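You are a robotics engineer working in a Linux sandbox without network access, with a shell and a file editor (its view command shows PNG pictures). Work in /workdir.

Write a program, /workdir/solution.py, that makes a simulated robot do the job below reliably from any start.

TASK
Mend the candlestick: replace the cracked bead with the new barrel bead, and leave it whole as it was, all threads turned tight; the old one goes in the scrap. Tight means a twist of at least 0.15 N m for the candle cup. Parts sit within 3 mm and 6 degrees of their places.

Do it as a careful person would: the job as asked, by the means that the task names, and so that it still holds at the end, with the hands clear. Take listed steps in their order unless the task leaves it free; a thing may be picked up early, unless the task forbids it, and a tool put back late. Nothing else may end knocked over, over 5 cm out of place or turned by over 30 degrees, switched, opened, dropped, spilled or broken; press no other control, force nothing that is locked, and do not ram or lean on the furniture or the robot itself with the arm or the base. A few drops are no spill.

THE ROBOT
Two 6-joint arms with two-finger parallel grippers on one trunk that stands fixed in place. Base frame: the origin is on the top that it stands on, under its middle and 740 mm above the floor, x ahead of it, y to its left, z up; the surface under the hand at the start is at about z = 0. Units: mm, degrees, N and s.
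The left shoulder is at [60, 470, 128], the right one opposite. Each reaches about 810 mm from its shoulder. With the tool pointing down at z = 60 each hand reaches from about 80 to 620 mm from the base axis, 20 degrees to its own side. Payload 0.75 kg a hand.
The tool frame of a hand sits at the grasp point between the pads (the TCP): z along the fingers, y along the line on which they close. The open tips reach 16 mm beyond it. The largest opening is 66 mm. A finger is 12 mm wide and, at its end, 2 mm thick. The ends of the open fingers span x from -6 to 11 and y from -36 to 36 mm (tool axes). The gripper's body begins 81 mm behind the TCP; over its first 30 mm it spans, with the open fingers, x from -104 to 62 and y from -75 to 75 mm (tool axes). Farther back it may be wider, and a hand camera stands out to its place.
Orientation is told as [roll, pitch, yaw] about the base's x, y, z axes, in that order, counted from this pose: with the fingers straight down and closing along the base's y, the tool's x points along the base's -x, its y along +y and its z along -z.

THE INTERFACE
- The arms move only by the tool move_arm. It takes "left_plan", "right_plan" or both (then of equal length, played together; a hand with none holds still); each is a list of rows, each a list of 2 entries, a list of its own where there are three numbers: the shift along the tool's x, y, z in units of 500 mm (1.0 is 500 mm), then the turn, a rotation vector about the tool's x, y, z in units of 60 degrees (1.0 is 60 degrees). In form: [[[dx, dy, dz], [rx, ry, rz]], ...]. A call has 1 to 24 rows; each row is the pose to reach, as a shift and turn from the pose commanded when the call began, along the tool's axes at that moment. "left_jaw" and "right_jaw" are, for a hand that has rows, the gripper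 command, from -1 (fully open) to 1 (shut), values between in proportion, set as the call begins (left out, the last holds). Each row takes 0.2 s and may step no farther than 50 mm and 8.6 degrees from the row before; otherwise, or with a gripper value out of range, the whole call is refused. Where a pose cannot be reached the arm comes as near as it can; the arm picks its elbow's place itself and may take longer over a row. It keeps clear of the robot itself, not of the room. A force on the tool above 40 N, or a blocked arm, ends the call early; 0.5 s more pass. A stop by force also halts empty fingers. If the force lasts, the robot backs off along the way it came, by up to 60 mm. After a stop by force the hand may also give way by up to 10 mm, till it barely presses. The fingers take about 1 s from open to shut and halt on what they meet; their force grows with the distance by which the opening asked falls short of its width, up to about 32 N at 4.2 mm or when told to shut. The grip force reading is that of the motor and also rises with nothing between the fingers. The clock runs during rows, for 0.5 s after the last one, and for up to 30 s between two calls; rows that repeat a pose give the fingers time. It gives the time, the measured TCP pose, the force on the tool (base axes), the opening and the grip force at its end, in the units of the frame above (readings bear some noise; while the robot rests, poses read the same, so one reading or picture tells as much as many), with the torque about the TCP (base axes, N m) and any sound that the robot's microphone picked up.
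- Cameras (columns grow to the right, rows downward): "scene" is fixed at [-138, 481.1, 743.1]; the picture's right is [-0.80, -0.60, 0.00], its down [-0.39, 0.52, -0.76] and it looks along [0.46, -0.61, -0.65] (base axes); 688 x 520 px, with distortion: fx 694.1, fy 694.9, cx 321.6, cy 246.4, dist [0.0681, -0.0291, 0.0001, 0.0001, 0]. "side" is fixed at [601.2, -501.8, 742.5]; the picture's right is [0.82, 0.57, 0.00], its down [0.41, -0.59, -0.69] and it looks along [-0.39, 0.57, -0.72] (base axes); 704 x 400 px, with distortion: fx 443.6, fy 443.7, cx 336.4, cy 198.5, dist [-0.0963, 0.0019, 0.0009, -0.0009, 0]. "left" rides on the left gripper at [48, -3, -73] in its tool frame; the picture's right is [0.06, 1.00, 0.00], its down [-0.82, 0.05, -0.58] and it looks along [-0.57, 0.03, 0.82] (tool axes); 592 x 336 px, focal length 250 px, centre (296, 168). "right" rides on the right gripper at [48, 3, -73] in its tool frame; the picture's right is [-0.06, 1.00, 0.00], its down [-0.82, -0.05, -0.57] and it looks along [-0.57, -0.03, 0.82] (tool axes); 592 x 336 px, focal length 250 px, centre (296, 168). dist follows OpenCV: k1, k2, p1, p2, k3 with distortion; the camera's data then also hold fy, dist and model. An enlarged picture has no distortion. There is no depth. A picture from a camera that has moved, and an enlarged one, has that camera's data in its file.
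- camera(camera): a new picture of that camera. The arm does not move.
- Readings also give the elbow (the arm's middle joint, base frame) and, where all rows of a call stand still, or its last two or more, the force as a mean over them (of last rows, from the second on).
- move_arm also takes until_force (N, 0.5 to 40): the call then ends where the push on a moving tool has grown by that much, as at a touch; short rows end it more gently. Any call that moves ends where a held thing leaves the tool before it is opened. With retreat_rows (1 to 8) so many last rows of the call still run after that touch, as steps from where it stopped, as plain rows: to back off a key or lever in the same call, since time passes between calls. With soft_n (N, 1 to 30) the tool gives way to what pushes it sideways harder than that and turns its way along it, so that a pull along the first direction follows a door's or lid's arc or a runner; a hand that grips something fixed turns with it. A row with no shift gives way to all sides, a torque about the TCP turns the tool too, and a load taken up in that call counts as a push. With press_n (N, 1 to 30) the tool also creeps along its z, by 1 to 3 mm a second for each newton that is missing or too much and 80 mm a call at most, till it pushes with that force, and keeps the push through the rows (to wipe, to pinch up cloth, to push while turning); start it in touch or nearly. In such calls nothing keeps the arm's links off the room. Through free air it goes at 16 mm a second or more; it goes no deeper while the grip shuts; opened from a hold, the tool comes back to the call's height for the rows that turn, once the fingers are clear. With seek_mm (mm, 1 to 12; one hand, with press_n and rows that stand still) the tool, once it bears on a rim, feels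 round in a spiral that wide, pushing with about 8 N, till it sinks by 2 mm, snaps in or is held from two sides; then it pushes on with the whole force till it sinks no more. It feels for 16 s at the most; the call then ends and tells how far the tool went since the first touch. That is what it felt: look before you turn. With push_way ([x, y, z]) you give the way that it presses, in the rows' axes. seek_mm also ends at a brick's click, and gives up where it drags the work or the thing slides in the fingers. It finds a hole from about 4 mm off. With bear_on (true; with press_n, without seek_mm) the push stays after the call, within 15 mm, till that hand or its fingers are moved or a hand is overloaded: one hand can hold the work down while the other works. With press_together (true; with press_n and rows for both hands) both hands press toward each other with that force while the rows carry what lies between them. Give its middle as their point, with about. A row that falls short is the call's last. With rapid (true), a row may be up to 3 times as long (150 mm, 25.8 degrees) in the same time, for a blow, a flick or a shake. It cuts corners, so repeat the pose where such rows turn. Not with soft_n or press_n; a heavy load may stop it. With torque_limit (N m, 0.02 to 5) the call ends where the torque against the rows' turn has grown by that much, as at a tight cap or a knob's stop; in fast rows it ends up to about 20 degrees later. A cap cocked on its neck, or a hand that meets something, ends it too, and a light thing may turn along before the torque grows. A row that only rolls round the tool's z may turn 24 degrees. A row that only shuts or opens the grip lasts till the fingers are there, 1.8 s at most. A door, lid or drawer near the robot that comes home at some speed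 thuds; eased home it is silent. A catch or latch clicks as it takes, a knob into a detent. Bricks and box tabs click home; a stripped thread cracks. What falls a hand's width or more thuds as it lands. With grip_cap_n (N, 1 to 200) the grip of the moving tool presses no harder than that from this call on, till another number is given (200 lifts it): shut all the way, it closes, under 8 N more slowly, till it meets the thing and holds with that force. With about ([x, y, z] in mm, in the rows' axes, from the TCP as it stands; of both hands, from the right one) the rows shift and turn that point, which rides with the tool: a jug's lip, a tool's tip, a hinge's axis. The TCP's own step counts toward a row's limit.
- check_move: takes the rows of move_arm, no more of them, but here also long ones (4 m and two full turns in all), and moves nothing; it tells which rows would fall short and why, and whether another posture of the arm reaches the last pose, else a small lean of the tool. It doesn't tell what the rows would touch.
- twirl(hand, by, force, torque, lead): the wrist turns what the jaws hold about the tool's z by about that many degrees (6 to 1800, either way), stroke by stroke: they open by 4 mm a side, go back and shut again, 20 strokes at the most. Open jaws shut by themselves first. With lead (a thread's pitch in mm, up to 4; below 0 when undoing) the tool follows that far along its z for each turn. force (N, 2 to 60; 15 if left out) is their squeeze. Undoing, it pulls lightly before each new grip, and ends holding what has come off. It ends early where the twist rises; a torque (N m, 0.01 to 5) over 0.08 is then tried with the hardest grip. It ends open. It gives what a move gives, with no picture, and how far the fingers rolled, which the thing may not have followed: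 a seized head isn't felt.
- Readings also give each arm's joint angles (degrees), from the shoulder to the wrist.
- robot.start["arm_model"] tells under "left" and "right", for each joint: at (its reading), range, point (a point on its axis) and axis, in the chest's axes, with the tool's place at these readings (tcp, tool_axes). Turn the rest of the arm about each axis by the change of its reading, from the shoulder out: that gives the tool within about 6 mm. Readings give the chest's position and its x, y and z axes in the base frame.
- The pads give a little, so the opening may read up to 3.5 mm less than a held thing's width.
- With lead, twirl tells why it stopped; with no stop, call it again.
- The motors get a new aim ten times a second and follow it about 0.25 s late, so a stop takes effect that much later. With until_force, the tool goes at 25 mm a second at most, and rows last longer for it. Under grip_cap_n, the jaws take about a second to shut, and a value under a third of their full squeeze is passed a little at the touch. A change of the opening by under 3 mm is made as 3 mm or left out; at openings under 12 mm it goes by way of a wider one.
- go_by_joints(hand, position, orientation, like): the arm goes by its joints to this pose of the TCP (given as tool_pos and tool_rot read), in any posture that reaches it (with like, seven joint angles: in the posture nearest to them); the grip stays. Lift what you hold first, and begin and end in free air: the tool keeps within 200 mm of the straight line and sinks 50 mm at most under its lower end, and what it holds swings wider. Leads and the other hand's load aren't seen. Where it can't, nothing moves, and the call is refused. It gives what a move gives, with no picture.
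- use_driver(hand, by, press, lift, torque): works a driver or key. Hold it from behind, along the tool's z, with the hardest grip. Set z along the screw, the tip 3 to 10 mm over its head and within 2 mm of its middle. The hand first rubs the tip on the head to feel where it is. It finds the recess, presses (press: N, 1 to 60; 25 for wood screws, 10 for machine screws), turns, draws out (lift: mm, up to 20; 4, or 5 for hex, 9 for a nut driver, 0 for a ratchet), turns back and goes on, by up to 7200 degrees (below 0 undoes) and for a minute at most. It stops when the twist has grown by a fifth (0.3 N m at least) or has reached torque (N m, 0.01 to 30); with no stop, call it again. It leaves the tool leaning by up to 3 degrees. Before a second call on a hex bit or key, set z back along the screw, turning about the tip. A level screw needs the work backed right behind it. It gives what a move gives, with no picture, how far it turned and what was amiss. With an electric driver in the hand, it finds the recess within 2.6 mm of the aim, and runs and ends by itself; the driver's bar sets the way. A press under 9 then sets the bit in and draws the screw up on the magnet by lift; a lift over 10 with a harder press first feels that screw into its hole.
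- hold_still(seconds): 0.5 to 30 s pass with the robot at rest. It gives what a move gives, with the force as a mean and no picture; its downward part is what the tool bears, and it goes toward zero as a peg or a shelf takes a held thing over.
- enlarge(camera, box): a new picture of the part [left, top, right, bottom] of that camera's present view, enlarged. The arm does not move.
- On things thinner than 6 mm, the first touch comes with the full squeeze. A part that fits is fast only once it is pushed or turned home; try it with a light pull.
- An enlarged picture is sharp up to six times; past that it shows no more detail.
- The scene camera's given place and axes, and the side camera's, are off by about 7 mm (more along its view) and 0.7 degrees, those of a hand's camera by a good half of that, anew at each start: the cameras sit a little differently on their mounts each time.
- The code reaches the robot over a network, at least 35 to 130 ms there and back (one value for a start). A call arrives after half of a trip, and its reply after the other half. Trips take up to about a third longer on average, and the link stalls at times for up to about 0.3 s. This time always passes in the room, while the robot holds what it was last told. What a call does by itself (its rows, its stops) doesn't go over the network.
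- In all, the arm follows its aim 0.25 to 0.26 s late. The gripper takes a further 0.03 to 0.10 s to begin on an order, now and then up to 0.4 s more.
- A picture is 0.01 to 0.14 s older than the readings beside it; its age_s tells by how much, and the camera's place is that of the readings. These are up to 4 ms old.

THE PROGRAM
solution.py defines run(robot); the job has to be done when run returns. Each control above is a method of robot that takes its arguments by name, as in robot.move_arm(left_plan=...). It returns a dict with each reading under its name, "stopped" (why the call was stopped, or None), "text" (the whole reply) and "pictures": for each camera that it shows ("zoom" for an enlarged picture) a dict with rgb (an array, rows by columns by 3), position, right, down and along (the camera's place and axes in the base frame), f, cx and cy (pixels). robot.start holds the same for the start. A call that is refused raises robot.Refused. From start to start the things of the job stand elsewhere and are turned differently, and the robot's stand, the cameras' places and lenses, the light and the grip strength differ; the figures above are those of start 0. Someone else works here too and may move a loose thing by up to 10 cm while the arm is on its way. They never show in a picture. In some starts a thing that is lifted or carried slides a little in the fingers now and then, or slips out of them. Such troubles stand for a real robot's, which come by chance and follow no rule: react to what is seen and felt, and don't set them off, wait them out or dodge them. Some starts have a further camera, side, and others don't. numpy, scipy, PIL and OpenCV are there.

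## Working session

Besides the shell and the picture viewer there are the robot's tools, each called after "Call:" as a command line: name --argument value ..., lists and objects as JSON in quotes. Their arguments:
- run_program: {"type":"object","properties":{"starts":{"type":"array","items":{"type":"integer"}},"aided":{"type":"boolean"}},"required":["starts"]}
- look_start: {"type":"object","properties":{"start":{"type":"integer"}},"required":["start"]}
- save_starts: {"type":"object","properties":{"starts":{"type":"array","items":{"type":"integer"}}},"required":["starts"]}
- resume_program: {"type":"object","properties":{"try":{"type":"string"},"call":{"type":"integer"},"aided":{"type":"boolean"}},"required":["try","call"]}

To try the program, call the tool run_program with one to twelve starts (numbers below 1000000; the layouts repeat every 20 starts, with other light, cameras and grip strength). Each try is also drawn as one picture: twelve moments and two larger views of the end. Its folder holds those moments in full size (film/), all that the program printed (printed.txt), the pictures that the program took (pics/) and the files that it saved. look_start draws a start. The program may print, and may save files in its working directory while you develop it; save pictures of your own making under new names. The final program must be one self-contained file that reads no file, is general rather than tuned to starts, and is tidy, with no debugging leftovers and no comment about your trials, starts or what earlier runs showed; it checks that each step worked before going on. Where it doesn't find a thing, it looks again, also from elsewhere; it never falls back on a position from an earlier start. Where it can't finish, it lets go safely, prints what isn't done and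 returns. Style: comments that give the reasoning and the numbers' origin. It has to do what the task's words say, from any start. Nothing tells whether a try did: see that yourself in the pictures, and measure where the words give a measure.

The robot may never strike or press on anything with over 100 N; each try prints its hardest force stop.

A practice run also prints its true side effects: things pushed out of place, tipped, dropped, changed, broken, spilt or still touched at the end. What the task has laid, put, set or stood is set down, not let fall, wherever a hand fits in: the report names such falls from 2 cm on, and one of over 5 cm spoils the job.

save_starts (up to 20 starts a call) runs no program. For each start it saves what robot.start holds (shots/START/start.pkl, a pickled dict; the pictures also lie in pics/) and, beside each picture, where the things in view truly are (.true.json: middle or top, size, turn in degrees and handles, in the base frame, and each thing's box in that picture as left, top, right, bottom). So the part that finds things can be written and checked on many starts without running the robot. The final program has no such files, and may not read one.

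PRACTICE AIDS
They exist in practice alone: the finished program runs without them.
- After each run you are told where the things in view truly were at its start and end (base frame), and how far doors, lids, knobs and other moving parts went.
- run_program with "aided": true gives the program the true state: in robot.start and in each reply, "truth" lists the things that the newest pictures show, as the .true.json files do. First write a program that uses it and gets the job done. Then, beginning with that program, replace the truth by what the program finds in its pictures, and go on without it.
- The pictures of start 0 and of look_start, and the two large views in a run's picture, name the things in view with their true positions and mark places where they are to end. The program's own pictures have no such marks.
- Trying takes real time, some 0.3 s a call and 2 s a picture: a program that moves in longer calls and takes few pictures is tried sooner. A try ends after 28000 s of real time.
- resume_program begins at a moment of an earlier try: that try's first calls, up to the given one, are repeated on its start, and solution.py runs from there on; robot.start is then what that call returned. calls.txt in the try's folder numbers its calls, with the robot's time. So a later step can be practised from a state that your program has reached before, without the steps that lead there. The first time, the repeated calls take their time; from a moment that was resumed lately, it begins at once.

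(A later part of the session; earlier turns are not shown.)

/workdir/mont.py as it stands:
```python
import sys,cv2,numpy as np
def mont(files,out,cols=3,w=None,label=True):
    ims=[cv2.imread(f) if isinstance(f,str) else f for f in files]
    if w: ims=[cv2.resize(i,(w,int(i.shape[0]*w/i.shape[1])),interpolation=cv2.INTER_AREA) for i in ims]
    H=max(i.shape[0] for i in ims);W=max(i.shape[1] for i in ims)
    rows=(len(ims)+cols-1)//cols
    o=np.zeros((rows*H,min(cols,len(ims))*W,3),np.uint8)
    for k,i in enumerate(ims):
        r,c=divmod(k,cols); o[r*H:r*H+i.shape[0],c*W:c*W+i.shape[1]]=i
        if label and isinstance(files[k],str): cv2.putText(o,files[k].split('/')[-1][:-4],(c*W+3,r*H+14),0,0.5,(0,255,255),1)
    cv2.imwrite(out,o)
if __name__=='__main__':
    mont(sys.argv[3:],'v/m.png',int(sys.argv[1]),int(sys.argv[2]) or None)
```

Call:
run_program --starts '[147,159,162,163,164,165,166,167,168,169,170]'

```text
start 147: the program ran to its end; ended at 736 s after 496 calls; force stops 0; side effects: none; picture: runs/057_start147/film.png
truly, at the start (base frame, mm): green ball bead middle [355.0, -140.0, 46.0], turned -90.0 degrees; brass spacer middle [355.0, -140.0, 68.0], turned -90.0 degrees; barrel bead middle [204.0, 17.0, 15.0], turned -54.0 degrees; brass spacer middle [355.0, -140.0, 110.0], turned -90.0 degrees; orange ball bead middle [355.0, -140.0, 129.0], turned -90.0 degrees; purple cone bead middle [355.0, -140.0, 153.0], turned -90.0 degrees; drip pan middle [355.0, -140.0, 170.0], turned -90.0 degrees; candle cup middle [355.0, -140.0, 188.0], turned -90.0 degrees; cracked bead middle [355.0, -140.0, 89.0], turned -90.0 degrees; scrap top [415.0, 60.0, 4.0], turned -90.0 degrees; round stone middle [303.0, 460.0,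 14.0], turned -90.0 degrees; square stone middle [243.0, 460.0, 13.0], turned -73.0 degrees; square stone middle [303.0, 402.0, 13.0], turned -101.0 degrees; stone board middle [273.0, 460.0, 3.0], turned -90.0 degrees; oval stone middle [243.0, 402.0, 14.0], turned -112.0 degrees; candlestick foot middle [355.0, -140.0, 88.0], turned -90.0 degrees
truly, at the end (base frame, mm): green ball bead middle [355.0, -140.0, 46.0], turned -90.0 degrees; brass spacer middle [355.0, -140.0, 68.0], turned -90.0 degrees; barrel bead middle [355.0, -140.0, 89.0], turned -80.0 degrees; brass spacer middle [356.0, -140.0, 110.0], turned -91.0 degrees; orange ball bead middle [356.0, -140.0, 129.0], turned -84.0 degrees; purple cone bead middle [356.0, -140.0, 153.0], turned -92.0 degrees; drip pan middle [356.0, -140.0, 170.0], turned -91.0 degrees; candle cup middle [355.0, -140.0, 188.0], turned -175.0 degrees; cracked bead middle [410.0, 61.0, 19.0], turned -141.0 degrees; scrap top [415.0, 60.0, 4.0], turned -90.0 degrees; oval stone middle [243.0, 402.0, 14.0], turned -112.0 degrees; square stone middle [303.0, 402.0, 13.0], turned -101.0 degrees; square stone middle [243.0, 460.0, 13.0], turned -73.0 degrees; bead board middle [350.0, -355.0, 3.0], turned -90.0 degrees; stone board middle [273.0, 460.0, 3.0], turned -90.0 degrees; round stone middle [303.0, 460.0, 14.0], turned -90.0 degrees
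Setback in "put on the orange bead": the orange bead is not where it was
The candlestick is mended.

start 159: the program ran to its end; ended at 662 s after 448 calls; force stops 0; side effects: none; picture: runs/057_start159/film.png
truly, at the start (base frame, mm): green ball bead middle [305.0, -40.0, 46.0], turned -90.0 degrees; brass spacer middle [305.0, -40.0, 68.0], turned -90.0 degrees; barrel bead middle [287.0, 48.0, 15.0], turned -144.0 degrees; brass spacer middle [305.0, -40.0, 110.0], turned -90.0 degrees; orange ball bead middle [305.0, -40.0, 129.0], turned -90.0 degrees; purple cone bead middle [305.0, -40.0, 153.0], turned -90.0 degrees; drip pan middle [305.0, -40.0, 170.0], turned -90.0 degrees; candle cup middle [305.0, -40.0, 188.0], turned -90.0 degrees; cracked bead middle [305.0, -40.0, 89.0], turned -90.0 degrees; scrap top [240.0, 195.0, 4.0], turned -109.0 degrees; candlestick foot middle [305.0, -40.0, 88.0], turned -90.0 degrees; scrap tray middle [240.0, 195.0, 11.0], turned -109.0 degrees; bead board middle [300.0, -255.0, 3.0], turned -90.0 degrees; leaflet middle [554.0, -36.0, 133.0], turned -93.0 degrees
truly, at the end (base frame, mm): green ball bead middle [305.0, -40.0, 46.0], turned -90.0 degrees; brass spacer middle [305.0, -40.0, 68.0], turned -90.0 degrees; barrel bead middle [305.0, -40.0, 89.0], turned -86.0 degrees; brass spacer middle [305.0, -39.0, 110.0], turned -89.0 degrees; orange ball bead middle [305.0, -39.0, 129.0], turned -91.0 degrees; purple cone bead middle [305.0, -39.0, 153.0], turned -90.0 degrees; drip pan middle [305.0, -40.0, 170.0], turned -90.0 degrees; candle cup middle [305.0, -40.0, 188.0], turned -125.0 degrees; cracked bead middle [239.0, 193.0, 19.0], turned -11.0 degrees; scrap top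 [240.0, 195.0, 4.0], turned -109.0 degrees; scrap tray middle [240.0, 195.0, 11.0], turned -109.0 degrees; bead board middle [300.0, -255.0, 3.0], turned -90.0 degrees; oval stone middle [193.0, 502.0, 14.0], turned -112.0 degrees; square stone middle [253.0, 502.0, 13.0], turned -101.0 degrees; square stone middle [193.0, 560.0, 13.0], turned -73.0 degrees; round stone middle [253.0, 560.0, 14.0], turned -90.0 degrees
The candlestick is mended.

start 162: the program ran to its end; ended at 598 s after 425 calls; force stops 0; side effects: none; picture: runs/057_start162/film.png
truly, at the start (base frame, mm): green ball bead middle [305.0, -140.0, 46.0], turned -90.0 degrees; brass spacer middle [305.0, -140.0, 68.0], turned -90.0 degrees; barrel bead middle [222.0, -124.0, 15.0], turned 13.0 degrees; brass spacer middle [305.0, -140.0, 110.0], turned -90.0 degrees; orange ball bead middle [305.0, -140.0, 129.0], turned -90.0 degrees; purple cone bead middle [305.0, -140.0, 153.0], turned -90.0 degrees; drip pan middle [305.0, -140.0, 170.0], turned -90.0 degrees; candle cup middle [305.0, -140.0, 188.0], turned -90.0 degrees; cracked bead middle [305.0, -140.0, 89.0], turned -90.0 degrees; scrap top [317.0, 56.0, 4.0], turned 71.0 degrees; round stone middle [253.0, 460.0, 14.0], turned -90.0 degrees; square stone middle [253.0, 402.0, 13.0], turned -101.0 degrees; jewel box lid middle [375.0, 460.0, 23.0], turned -90.0 degrees; stone board middle [223.0, 460.0, 3.0], turned -90.0 degrees; bead board middle [300.0, -355.0, 3.0], turned -90.0 degrees; candlestick foot middle [305.0, -140.0, 88.0], turned -90.0 degrees
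truly, at the end (base frame, mm): green ball bead middle [305.0, -140.0, 46.0], turned -90.0 degrees; brass spacer middle [305.0, -140.0, 68.0], turned -90.0 degrees; barrel bead middle [305.0, -140.0, 89.0], turned 41.0 degrees; brass spacer middle [305.0, -139.0, 110.0], turned -92.0 degrees; orange ball bead middle [305.0, -140.0, 129.0], turned -71.0 degrees; purple cone bead middle [305.0, -139.0, 153.0], turned -92.0 degrees; drip pan middle [306.0, -140.0, 170.0], turned -92.0 degrees; candle cup middle [305.0, -140.0, 188.0], turned -126.0 degrees; cracked bead middle [320.0, 56.0, 19.0], turned -150.0 degrees; scrap top [317.0, 56.0, 4.0], turned 71.0 degrees; oval stone middle [193.0, 402.0, 14.0], turned -112.0 degrees; square stone middle [253.0, 402.0, 13.0], turned -101.0 degrees; bead board middle [300.0, -355.0, 3.0], turned -90.0 degrees; square stone middle [193.0, 460.0, 13.0], turned -73.0 degrees; round stone middle [253.0, 460.0, 14.0], turned -90.0 degrees; stone board middle [223.0, 460.0, 3.0], turned -90.0 degrees
The candlestick is mended.

start 163: the program ran to its end; ended at 604 s after 425 calls; force stops 0; side effects: none; picture: runs/057_start163/film.png
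truly, at the start (base frame, mm): green ball bead middle [355.0, -90.0, 46.0], turned -90.0 degrees; brass spacer middle [355.0, -90.0, 68.0], turned -90.0 degrees; barrel bead middle [288.0, -3.0, 15.0], turned 89.0 degrees; brass spacer middle [355.0, -90.0, 110.0], turned -90.0 degrees; orange ball bead middle [355.0, -90.0, 129.0], turned -90.0 degrees; purple cone bead middle [355.0, -90.0, 153.0], turned -90.0 degrees; drip pan middle [355.0, -90.0, 170.0], turned -90.0 degrees; candle cup middle [355.0, -90.0, 188.0], turned -90.0 degrees; cracked bead middle [355.0, -90.0, 89.0], turned -90.0 degrees; scrap top [393.0, 49.0, 4.0], turned -90.0 degrees; candlestick foot middle [355.0, -90.0, 88.0], turned -90.0 degrees; scrap tray middle [393.0, 49.0, 11.0], turned -90.0 degrees; bead board middle [350.0, -305.0, 3.0], turned -90.0 degrees; leaflet middle [606.0, -60.0, 133.0], turned -88.0 degrees
truly, at the end (base frame, mm): green ball bead middle [355.0, -90.0, 46.0], turned -90.0 degrees; brass spacer middle [355.0, -90.0, 68.0], turned -90.0 degrees; barrel bead middle [356.0, -90.0, 89.0], turned 77.0 degrees; brass spacer middle [356.0, -89.0, 110.0], turned -91.0 degrees; orange ball bead middle [356.0, -90.0, 129.0], turned -93.0 degrees; purple cone bead middle [355.0, -89.0, 153.0], turned -95.0 degrees; drip pan middle [355.0, -89.0, 170.0], turned -92.0 degrees; candle cup middle [355.0, -90.0, 188.0], turned -127.0 degrees; cracked bead middle [389.0, 46.0, 19.0], turned -145.0 degrees; scrap top [393.0, 49.0, 4.0], turned -90.0 degrees; oval stone middle [243.0, 452.0, 14.0], turned -112.0 degrees; bead board middle [350.0, -305.0, 3.0], turned -90.0 degrees; square stone middle [303.0, 452.0, 13.0], turned -101.0 degrees; square stone middle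 [243.0, 510.0, 13.0], turned -73.0 degrees; stone board middle [273.0, 510.0, 3.0], turned -90.0 degrees; round stone middle [303.0, 510.0, 14.0], turned -90.0 degrees
The candlestick is mended.

start 164: the program ran to its end; ended at 635 s after 451 calls; force stops 0; side effects: none; picture: runs/057_start164/film.png
truly, at the start (base frame, mm): green ball bead middle [305.0, -140.0, 46.0], turned -90.0 degrees; brass spacer middle [305.0, -140.0, 68.0], turned -90.0 degrees; barrel bead middle [178.0, -3.0, 15.0], turned 33.0 degrees; brass spacer middle [305.0, -140.0, 110.0], turned -90.0 degrees; orange ball bead middle [305.0, -140.0, 129.0], turned -90.0 degrees; purple cone bead middle [305.0, -140.0, 153.0], turned -90.0 degrees; drip pan middle [305.0, -140.0, 170.0], turned -90.0 degrees; candle cup middle [305.0, -140.0, 188.0], turned -90.0 degrees; cracked bead middle [305.0, -140.0, 89.0], turned -90.0 degrees; scrap top [193.0, 103.0, 4.0], turned 1.0 degrees; round stone middle [253.0, 460.0, 14.0], turned -90.0 degrees; square stone middle [253.0, 402.0, 13.0], turned -101.0 degrees; jewel box lid middle [375.0, 460.0, 23.0], turned -90.0 degrees; candlestick foot middle [305.0, -140.0, 88.0], turned -90.0 degrees; square stone middle [193.0, 460.0, 13.0], turned -73.0 degrees; stone board middle [223.0, 460.0, 3.0], turned -90.0 degrees
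truly, at the end (base frame, mm): green ball bead middle [305.0, -140.0, 46.0], turned -90.0 degrees; brass spacer middle [305.0, -140.0, 68.0], turned -90.0 degrees; barrel bead middle [305.0, -139.0, 89.0], turned 9.0 degrees; brass spacer middle [306.0, -139.0, 110.0], turned -92.0 degrees; orange ball bead middle [306.0, -139.0, 129.0], turned -101.0 degrees; purple cone bead middle [306.0, -140.0, 153.0], turned -92.0 degrees; drip pan middle [306.0, -140.0, 170.0], turned -91.0 degrees; candle cup middle [305.0, -140.0, 188.0], turned -140.0 degrees; cracked bead middle [190.0, 100.0, 19.0], turned -66.0 degrees; scrap top [193.0, 103.0, 4.0], turned 1.0 degrees; oval stone middle [193.0, 402.0, 14.0], turned -112.0 degrees; square stone middle [253.0, 402.0, 13.0], turned -101.0 degrees; bead board middle [300.0, -355.0, 3.0], turned -90.0 degrees; square stone middle [193.0, 460.0, 13.0], turned -73.0 degrees; round stone middle [253.0, 460.0, 14.0], turned -90.0 degrees; stone board middle [223.0, 460.0, 3.0], turned -90.0 degrees
Setback in "put on the orange bead": the orange bead is not where it was
The candlestick is mended.

start 165: the program ran to its end; ended at 666 s after 458 calls; force stops 0; side effects: none; picture: runs/057_start165/film.png
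truly, at the start (base frame, mm): green ball bead middle [355.0, -90.0, 46.0], turned -90.0 degrees; brass spacer middle [355.0, -90.0, 68.0], turned -90.0 degrees; barrel bead middle [278.0, 110.0, 15.0], turned -115.0 degrees; brass spacer middle [355.0, -90.0, 110.0], turned -90.0 degrees; orange ball bead middle [355.0, -90.0, 129.0], turned -90.0 degrees; purple cone bead middle [355.0, -90.0, 153.0], turned -90.0 degrees; drip pan middle [355.0, -90.0, 170.0], turned -90.0 degrees; candle cup middle [355.0, -90.0, 188.0], turned -90.0 degrees; cracked bead middle [355.0, -90.0, 89.0], turned -90.0 degrees; scrap top [415.0, 110.0, 4.0], turned -90.0 degrees; candlestick foot middle [355.0, -90.0, 88.0], turned -90.0 degrees; bead board middle [350.0, -305.0, 3.0], turned -90.0 degrees; scrap tray middle [415.0, 110.0, 11.0], turned -90.0 degrees; leaflet middle [601.0, -39.0, 133.0], turned -92.0 degrees
truly, at the end (base frame, mm): green ball bead middle [356.0, -92.0, 46.0], turned -92.0 degrees; brass spacer middle [356.0, -92.0, 68.0], turned -92.0 degrees; barrel bead middle [357.0, -91.0, 89.0], turned -135.0 degrees; brass spacer middle [356.0, -91.0, 110.0], turned -94.0 degrees; orange ball bead middle [357.0, -91.0, 129.0], turned -95.0 degrees; purple cone bead middle [357.0, -92.0, 153.0], turned -94.0 degrees; drip pan middle [356.0, -91.0, 170.0], turned -93.0 degrees; candle cup middle [356.0, -92.0, 188.0], turned -120.0 degrees; cracked bead middle [412.0, 114.0, 19.0], turned -13.0 degrees; scrap top [415.0, 110.0, 4.0], turned -90.0 degrees; oval stone middle [243.0, 452.0, 14.0], turned -112.0 degrees; bead board middle [351.0, -304.0, 3.0], turned -90.0 degrees; square stone middle [303.0, 452.0, 13.0], turned -101.0 degrees; square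 stone middle [243.0, 510.0, 13.0], turned -73.0 degrees; stone board middle [273.0, 510.0, 3.0], turned -90.0 degrees; round stone middle [303.0, 510.0, 14.0], turned -90.0 degrees
The candlestick is mended.

start 166: the program ran to its end; ended at 625 s after 443 calls; force stops 0; side effects: none; picture: runs/057_start166/film.png
truly, at the start (base frame, mm): green ball bead middle [355.0, -90.0, 46.0], turned -90.0 degrees; brass spacer middle [355.0, -90.0, 68.0], turned -90.0 degrees; barrel bead middle [446.0, -115.0, 15.0], turned -84.0 degrees; brass spacer middle [355.0, -90.0, 110.0], turned -90.0 degrees; orange ball bead middle [355.0, -90.0, 129.0], turned -90.0 degrees; purple cone bead middle [355.0, -90.0, 153.0], turned -90.0 degrees; drip pan middle [355.0, -90.0, 170.0], turned -90.0 degrees; candle cup middle [355.0, -90.0, 188.0], turned -90.0 degrees; cracked bead middle [355.0, -90.0, 89.0], turned -90.0 degrees; scrap top [325.0, 150.0, 4.0], turned 43.0 degrees; scrap tray middle [325.0, 150.0, 11.0], turned 43.0 degrees; bead board middle [350.0, -305.0, 3.0], turned -90.0 degrees; candlestick foot middle [355.0, -90.0, 88.0], turned -90.0 degrees; leaflet middle [601.0, -87.0, 133.0], turned -94.0 degrees
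truly, at the end (base frame, mm): green ball bead middle [355.0, -90.0, 46.0], turned -90.0 degrees; brass spacer middle [355.0, -90.0, 68.0], turned -90.0 degrees; barrel bead middle [354.0, -90.0, 89.0], turned -95.0 degrees; brass spacer middle [355.0, -89.0, 110.0], turned -92.0 degrees; orange ball bead middle [355.0, -90.0, 129.0], turned -92.0 degrees; purple cone bead middle [355.0, -89.0, 153.0], turned -92.0 degrees; drip pan middle [355.0, -90.0, 170.0], turned -92.0 degrees; candle cup middle [355.0, -90.0, 188.0], turned -115.0 degrees; cracked bead middle [331.0, 151.0, 19.0], turned -107.0 degrees; scrap top [325.0, 149.0, 4.0], turned 42.0 degrees; oval stone middle [243.0, 452.0, 14.0], turned -112.0 degrees; bead board middle [350.0, -305.0, 3.0], turned -90.0 degrees; square stone middle [303.0, 452.0, 13.0], turned -101.0 degrees; scrap tray middle [325.0, 149.0, 11.0], turned 42.0 degrees; square stone middle [243.0, 510.0, 13.0], turned -73.0 degrees; stone board middle [273.0, 510.0, 3.0], turned -90.0 degrees
The candlestick is mended.

start 167: the program ran to its end; ended at 633 s after 440 calls; force stops 0; side effects: none; picture: runs/057_start167/film.png
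truly, at the start (base frame, mm): green ball bead middle [355.0, -140.0, 46.0], turned -90.0 degrees; brass spacer middle [355.0, -140.0, 68.0], turned -90.0 degrees; barrel bead middle [204.0, 17.0, 15.0], turned -54.0 degrees; brass spacer middle [355.0, -140.0, 110.0], turned -90.0 degrees; orange ball bead middle [355.0, -140.0, 129.0], turned -90.0 degrees; purple cone bead middle [355.0, -140.0, 153.0], turned -90.0 degrees; drip pan middle [355.0, -140.0, 170.0], turned -90.0 degrees; candle cup middle [355.0, -140.0, 188.0], turned -90.0 degrees; cracked bead middle [355.0, -140.0, 89.0], turned -90.0 degrees; scrap top [415.0, 60.0, 4.0], turned -90.0 degrees; round stone middle [303.0, 460.0, 14.0], turned -90.0 degrees; candlestick foot middle [355.0, -140.0, 88.0], turned -90.0 degrees; square stone middle [243.0, 460.0, 13.0], turned -73.0 degrees; square stone middle [303.0, 402.0, 13.0], turned -101.0 degrees; stone board middle [273.0, 460.0, 3.0], turned -90.0 degrees; oval stone middle [243.0, 402.0, 14.0], turned -112.0 degrees
truly, at the end (base frame, mm): green ball bead middle [355.0, -140.0, 46.0], turned -90.0 degrees; brass spacer middle [355.0, -140.0, 68.0], turned -90.0 degrees; barrel bead middle [356.0, -139.0, 89.0], turned -80.0 degrees; brass spacer middle [355.0, -139.0, 110.0], turned -90.0 degrees; orange ball bead middle [356.0, -139.0, 129.0], turned -91.0 degrees; purple cone bead middle [356.0, -139.0, 153.0], turned -91.0 degrees; drip pan middle [356.0, -139.0, 170.0], turned -91.0 degrees; candle cup middle [355.0, -140.0, 188.0], turned -101.0 degrees; cracked bead middle [418.0, 61.0, 19.0], turned -122.0 degrees; scrap top [415.0, 60.0, 4.0], turned -90.0 degrees; oval stone middle [243.0, 402.0, 14.0], turned -112.0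 degrees; square stone middle [303.0, 402.0, 13.0], turned -101.0 degrees; square stone middle [243.0, 460.0, 13.0], turned -73.0 degrees; bead board middle [350.0, -355.0, 3.0], turned -90.0 degrees; stone board middle [273.0, 460.0, 3.0], turned -90.0 degrees; round stone middle [303.0, 460.0, 14.0], turned -90.0 degrees
The candlestick is mended.

start 168: the program ran to its end; ended at 779 s after 497 calls; force stops 0; side effects: none; picture: runs/057_start168/film.png
truly, at the start (base frame, mm): green ball bead middle [355.0, -90.0, 46.0], turned -90.0 degrees; brass spacer middle [355.0, -90.0, 68.0], turned -90.0 degrees; barrel bead middle [413.0, 24.0, 15.0], turned -178.0 degrees; brass spacer middle [355.0, -90.0, 110.0], turned -90.0 degrees; orange ball bead middle [355.0, -90.0, 129.0], turned -90.0 degrees; purple cone bead middle [355.0, -90.0, 153.0], turned -90.0 degrees; drip pan middle [355.0, -90.0, 170.0], turned -90.0 degrees; candle cup middle [355.0, -90.0, 188.0], turned -90.0 degrees; cracked bead middle [355.0, -90.0, 89.0], turned -90.0 degrees; scrap top [244.0, 80.0, 4.0], turned 93.0 degrees; scrap tray middle [244.0, 80.0, 11.0], turned 93.0 degrees; candlestick foot middle [355.0, -90.0, 88.0], turned -90.0 degrees; bead board middle [350.0, -305.0, 3.0], turned -90.0 degrees; leaflet middle [590.0, -26.0, 133.0], turned -88.0 degrees
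truly, at the end (base frame, mm): green ball bead middle [356.0, -92.0, 46.0], turned -92.0 degrees; brass spacer middle [356.0, -92.0, 68.0], turned -92.0 degrees; barrel bead middle [357.0, -92.0, 89.0], turned -143.0 degrees; brass spacer middle [357.0, -91.0, 110.0], turned -94.0 degrees; orange ball bead middle [357.0, -92.0, 129.0], turned -113.0 degrees; purple cone bead middle [357.0, -92.0, 153.0], turned -97.0 degrees; drip pan middle [357.0, -91.0, 170.0], turned -97.0 degrees; candle cup middle [356.0, -92.0, 188.0], turned -116.0 degrees; cracked bead middle [244.0, 79.0, 19.0], turned -131.0 degrees; scrap top [244.0, 80.0, 4.0], turned 93.0 degrees; bead board middle [350.0, -305.0, 3.0], turned -90.0 degrees; square stone middle [303.0, 452.0, 13.0], turned -101.0 degrees; square stone middle [243.0, 510.0, 13.0], turned -73.0 degrees; stone board middle [273.0, 510.0, 3.0], turned -90.0 degrees; round stone middle [303.0, 510.0, 14.0], turned -90.0 degrees; scrap tray middle [244.0, 80.0, 11.0], turned 93.0 degrees
Setback in "put on the orange bead": the orange bead is not where it was
The candlestick is mended.

start 169: the program ran to its end; ended at 617 s after 434 calls; force stops 0; side effects: none; picture: runs/057_start169/film.png
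truly, at the start (base frame, mm): green ball bead middle [305.0, -90.0, 46.0], turned -90.0 degrees; brass spacer middle [305.0, -90.0, 68.0], turned -90.0 degrees; barrel bead middle [202.0, 162.0, 15.0], turned 70.0 degrees; brass spacer middle [305.0, -90.0, 110.0], turned -90.0 degrees; orange ball bead middle [305.0, -90.0, 129.0], turned -90.0 degrees; purple cone bead middle [305.0, -90.0, 153.0], turned -90.0 degrees; drip pan middle [305.0, -90.0, 170.0], turned -90.0 degrees; candle cup middle [305.0, -90.0, 188.0], turned -90.0 degrees; cracked bead middle [305.0, -90.0, 89.0], turned -90.0 degrees; scrap top [365.0, 110.0, 4.0], turned -90.0 degrees; candlestick foot middle [305.0, -90.0, 88.0], turned -90.0 degrees; scrap tray middle [365.0, 110.0, 11.0], turned -90.0 degrees; bead board middle [300.0, -305.0, 3.0], turned -90.0 degrees; leaflet middle [552.0, -106.0, 133.0], turned -87.0 degrees
truly, at the end (base frame, mm): green ball bead middle [305.0, -90.0, 46.0], turned -90.0 degrees; brass spacer middle [305.0, -90.0, 68.0], turned -90.0 degrees; barrel bead middle [306.0, -90.0, 89.0], turned 49.0 degrees; brass spacer middle [306.0, -90.0, 110.0], turned -91.0 degrees; orange ball bead middle [305.0, -90.0, 129.0], turned -91.0 degrees; purple cone bead middle [305.0, -89.0, 153.0], turned -90.0 degrees; drip pan middle [306.0, -90.0, 170.0], turned -91.0 degrees; candle cup middle [305.0, -90.0, 188.0], turned -131.0 degrees; cracked bead middle [366.0, 110.0, 19.0], turned -125.0 degrees; scrap top [365.0, 110.0, 4.0], turned -90.0 degrees; bead board middle [300.0, -305.0, 3.0], turned -90.0 degrees; oval stone middle [193.0, 452.0, 14.0], turned -112.0 degrees; square stone middle [253.0, 452.0, 13.0], turned -101.0 degrees; square stone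 middle [193.0, 510.0, 13.0], turned -73.0 degrees; round stone middle [253.0, 510.0, 14.0], turned -90.0 degrees; stone board middle [223.0, 510.0, 3.0], turned -90.0 degrees
The candlestick is mended.

start 170: the program ran to its end; ended at 618 s after 434 calls; force stops 0; side effects: none; picture: runs/057_start170/film.png
truly, at the start (base frame, mm): green ball bead middle [355.0, -140.0, 46.0], turned -90.0 degrees; brass spacer middle [355.0, -140.0, 68.0], turned -90.0 degrees; barrel bead middle [222.0, -88.0, 15.0], turned -7.0 degrees; brass spacer middle [355.0, -140.0, 110.0], turned -90.0 degrees; orange ball bead middle [355.0, -140.0, 129.0], turned -90.0 degrees; purple cone bead middle [355.0, -140.0, 153.0], turned -90.0 degrees; drip pan middle [355.0, -140.0, 170.0], turned -90.0 degrees; candle cup middle [355.0, -140.0, 188.0], turned -90.0 degrees; cracked bead middle [355.0, -140.0, 89.0], turned -90.0 degrees; scrap top [415.0, 60.0, 4.0], turned -90.0 degrees; candlestick foot middle [355.0, -140.0, 88.0], turned -90.0 degrees; round stone middle [303.0, 460.0, 14.0], turned -90.0 degrees; square stone middle [243.0, 460.0, 13.0], turned -73.0 degrees; square stone middle [303.0, 402.0, 13.0], turned -101.0 degrees; stone board middle [273.0, 460.0, 3.0], turned -90.0 degrees; oval stone middle [243.0, 402.0, 14.0], turned -112.0 degrees
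truly, at the end (base frame, mm): green ball bead middle [355.0, -141.0, 46.0], turned -91.0 degrees; brass spacer middle [355.0, -141.0, 68.0], turned -92.0 degrees; barrel bead middle [356.0, -141.0, 89.0], turned -28.0 degrees; brass spacer middle [356.0, -140.0, 110.0], turned -92.0 degrees; orange ball bead middle [356.0, -141.0, 129.0], turned -92.0 degrees; purple cone bead middle [356.0, -140.0, 153.0], turned -92.0 degrees; drip pan middle [356.0, -140.0, 170.0], turned -92.0 degrees; candle cup middle [355.0, -141.0, 188.0], turned -153.0 degrees; cracked bead middle [414.0, 62.0, 19.0], turned -142.0 degrees; scrap top [415.0, 60.0, 4.0], turned -90.0 degrees; oval stone middle [243.0, 402.0, 14.0], turned -112.0 degrees; square stone middle [303.0, 402.0, 13.0], turned -101.0 degrees; bead board middle [350.0, -355.0, 3.0], turned -90.0 degrees; stone board middle [273.0, 460.0, 3.0], turned -90.0 degrees; round stone middle [303.0, 460.0, 14.0], turned -90.0 degrees; candlestick foot middle [355.0, -141.0, 88.0], turned -91.0 degrees
The candlestick is mended.
```

```bash
cd /workdir && cmp solution.py final_057.py && cmp solution.py runs/057_start168/solution.py && echo same && grep -nE "open\(|pickle|truth|DEV|note\(" solution.py; head -20 solution.py; python3 mont.py 4 400 $(for s in 147 159 162 163 164 165 166 167 168 169 170; do ls runs/057_start$s/film/11_*.png; done)
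```

```text
same
"""Mends the candlestick: swaps its cracked bead for the new barrel bead and screws it tight again.

The right hand unscrews the candle cup, lifts the cup, drip pan, two beads and a spacer off the rod
and sets them aside, puts the cracked bead in the scrap tray, threads the new bead and the rest back
on in their order, and tightens the cup by feel. The left hand watches the rod from the side, and
fetches or carries what the right cannot reach.

The rod has to be met within about 2 mm, while the arms' readings are off by millimetres and
degrees. So the outlines of the parts are fitted to enlarged pictures, and every fit refines one
shared belief of where the things, the hands and the cameras truly are. Each step is checked by eye
or by the grip; after a setback the robot takes stock and goes on from how things stand.

Units are mm, degrees, N and N m, in the base frame; joint angles are kept in radians.
"""
import itertools

import cv2
import numpy as np

UP = np.array([0.0, 0.0, 1.0])
```

View /workdir/v/m.png

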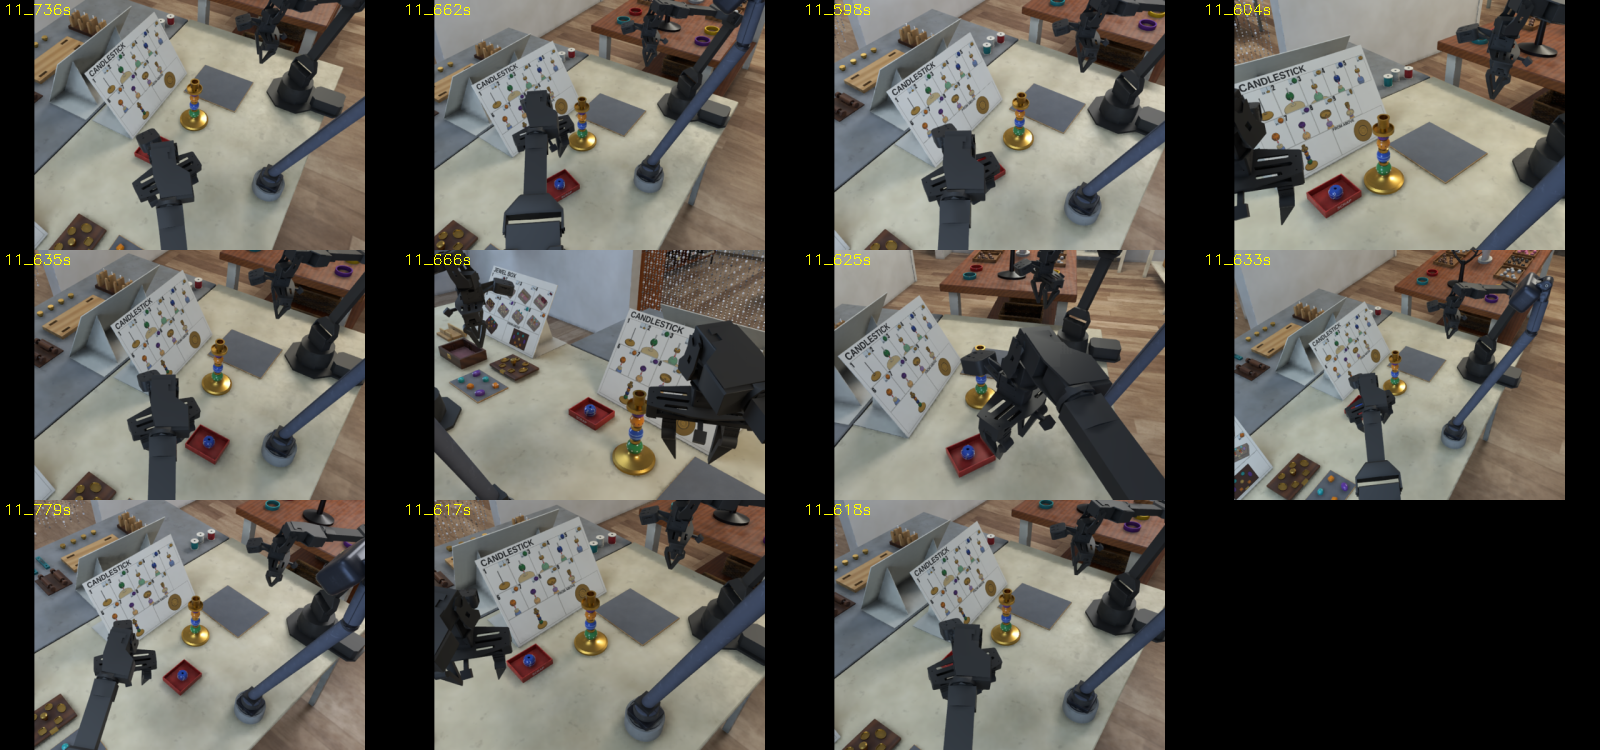

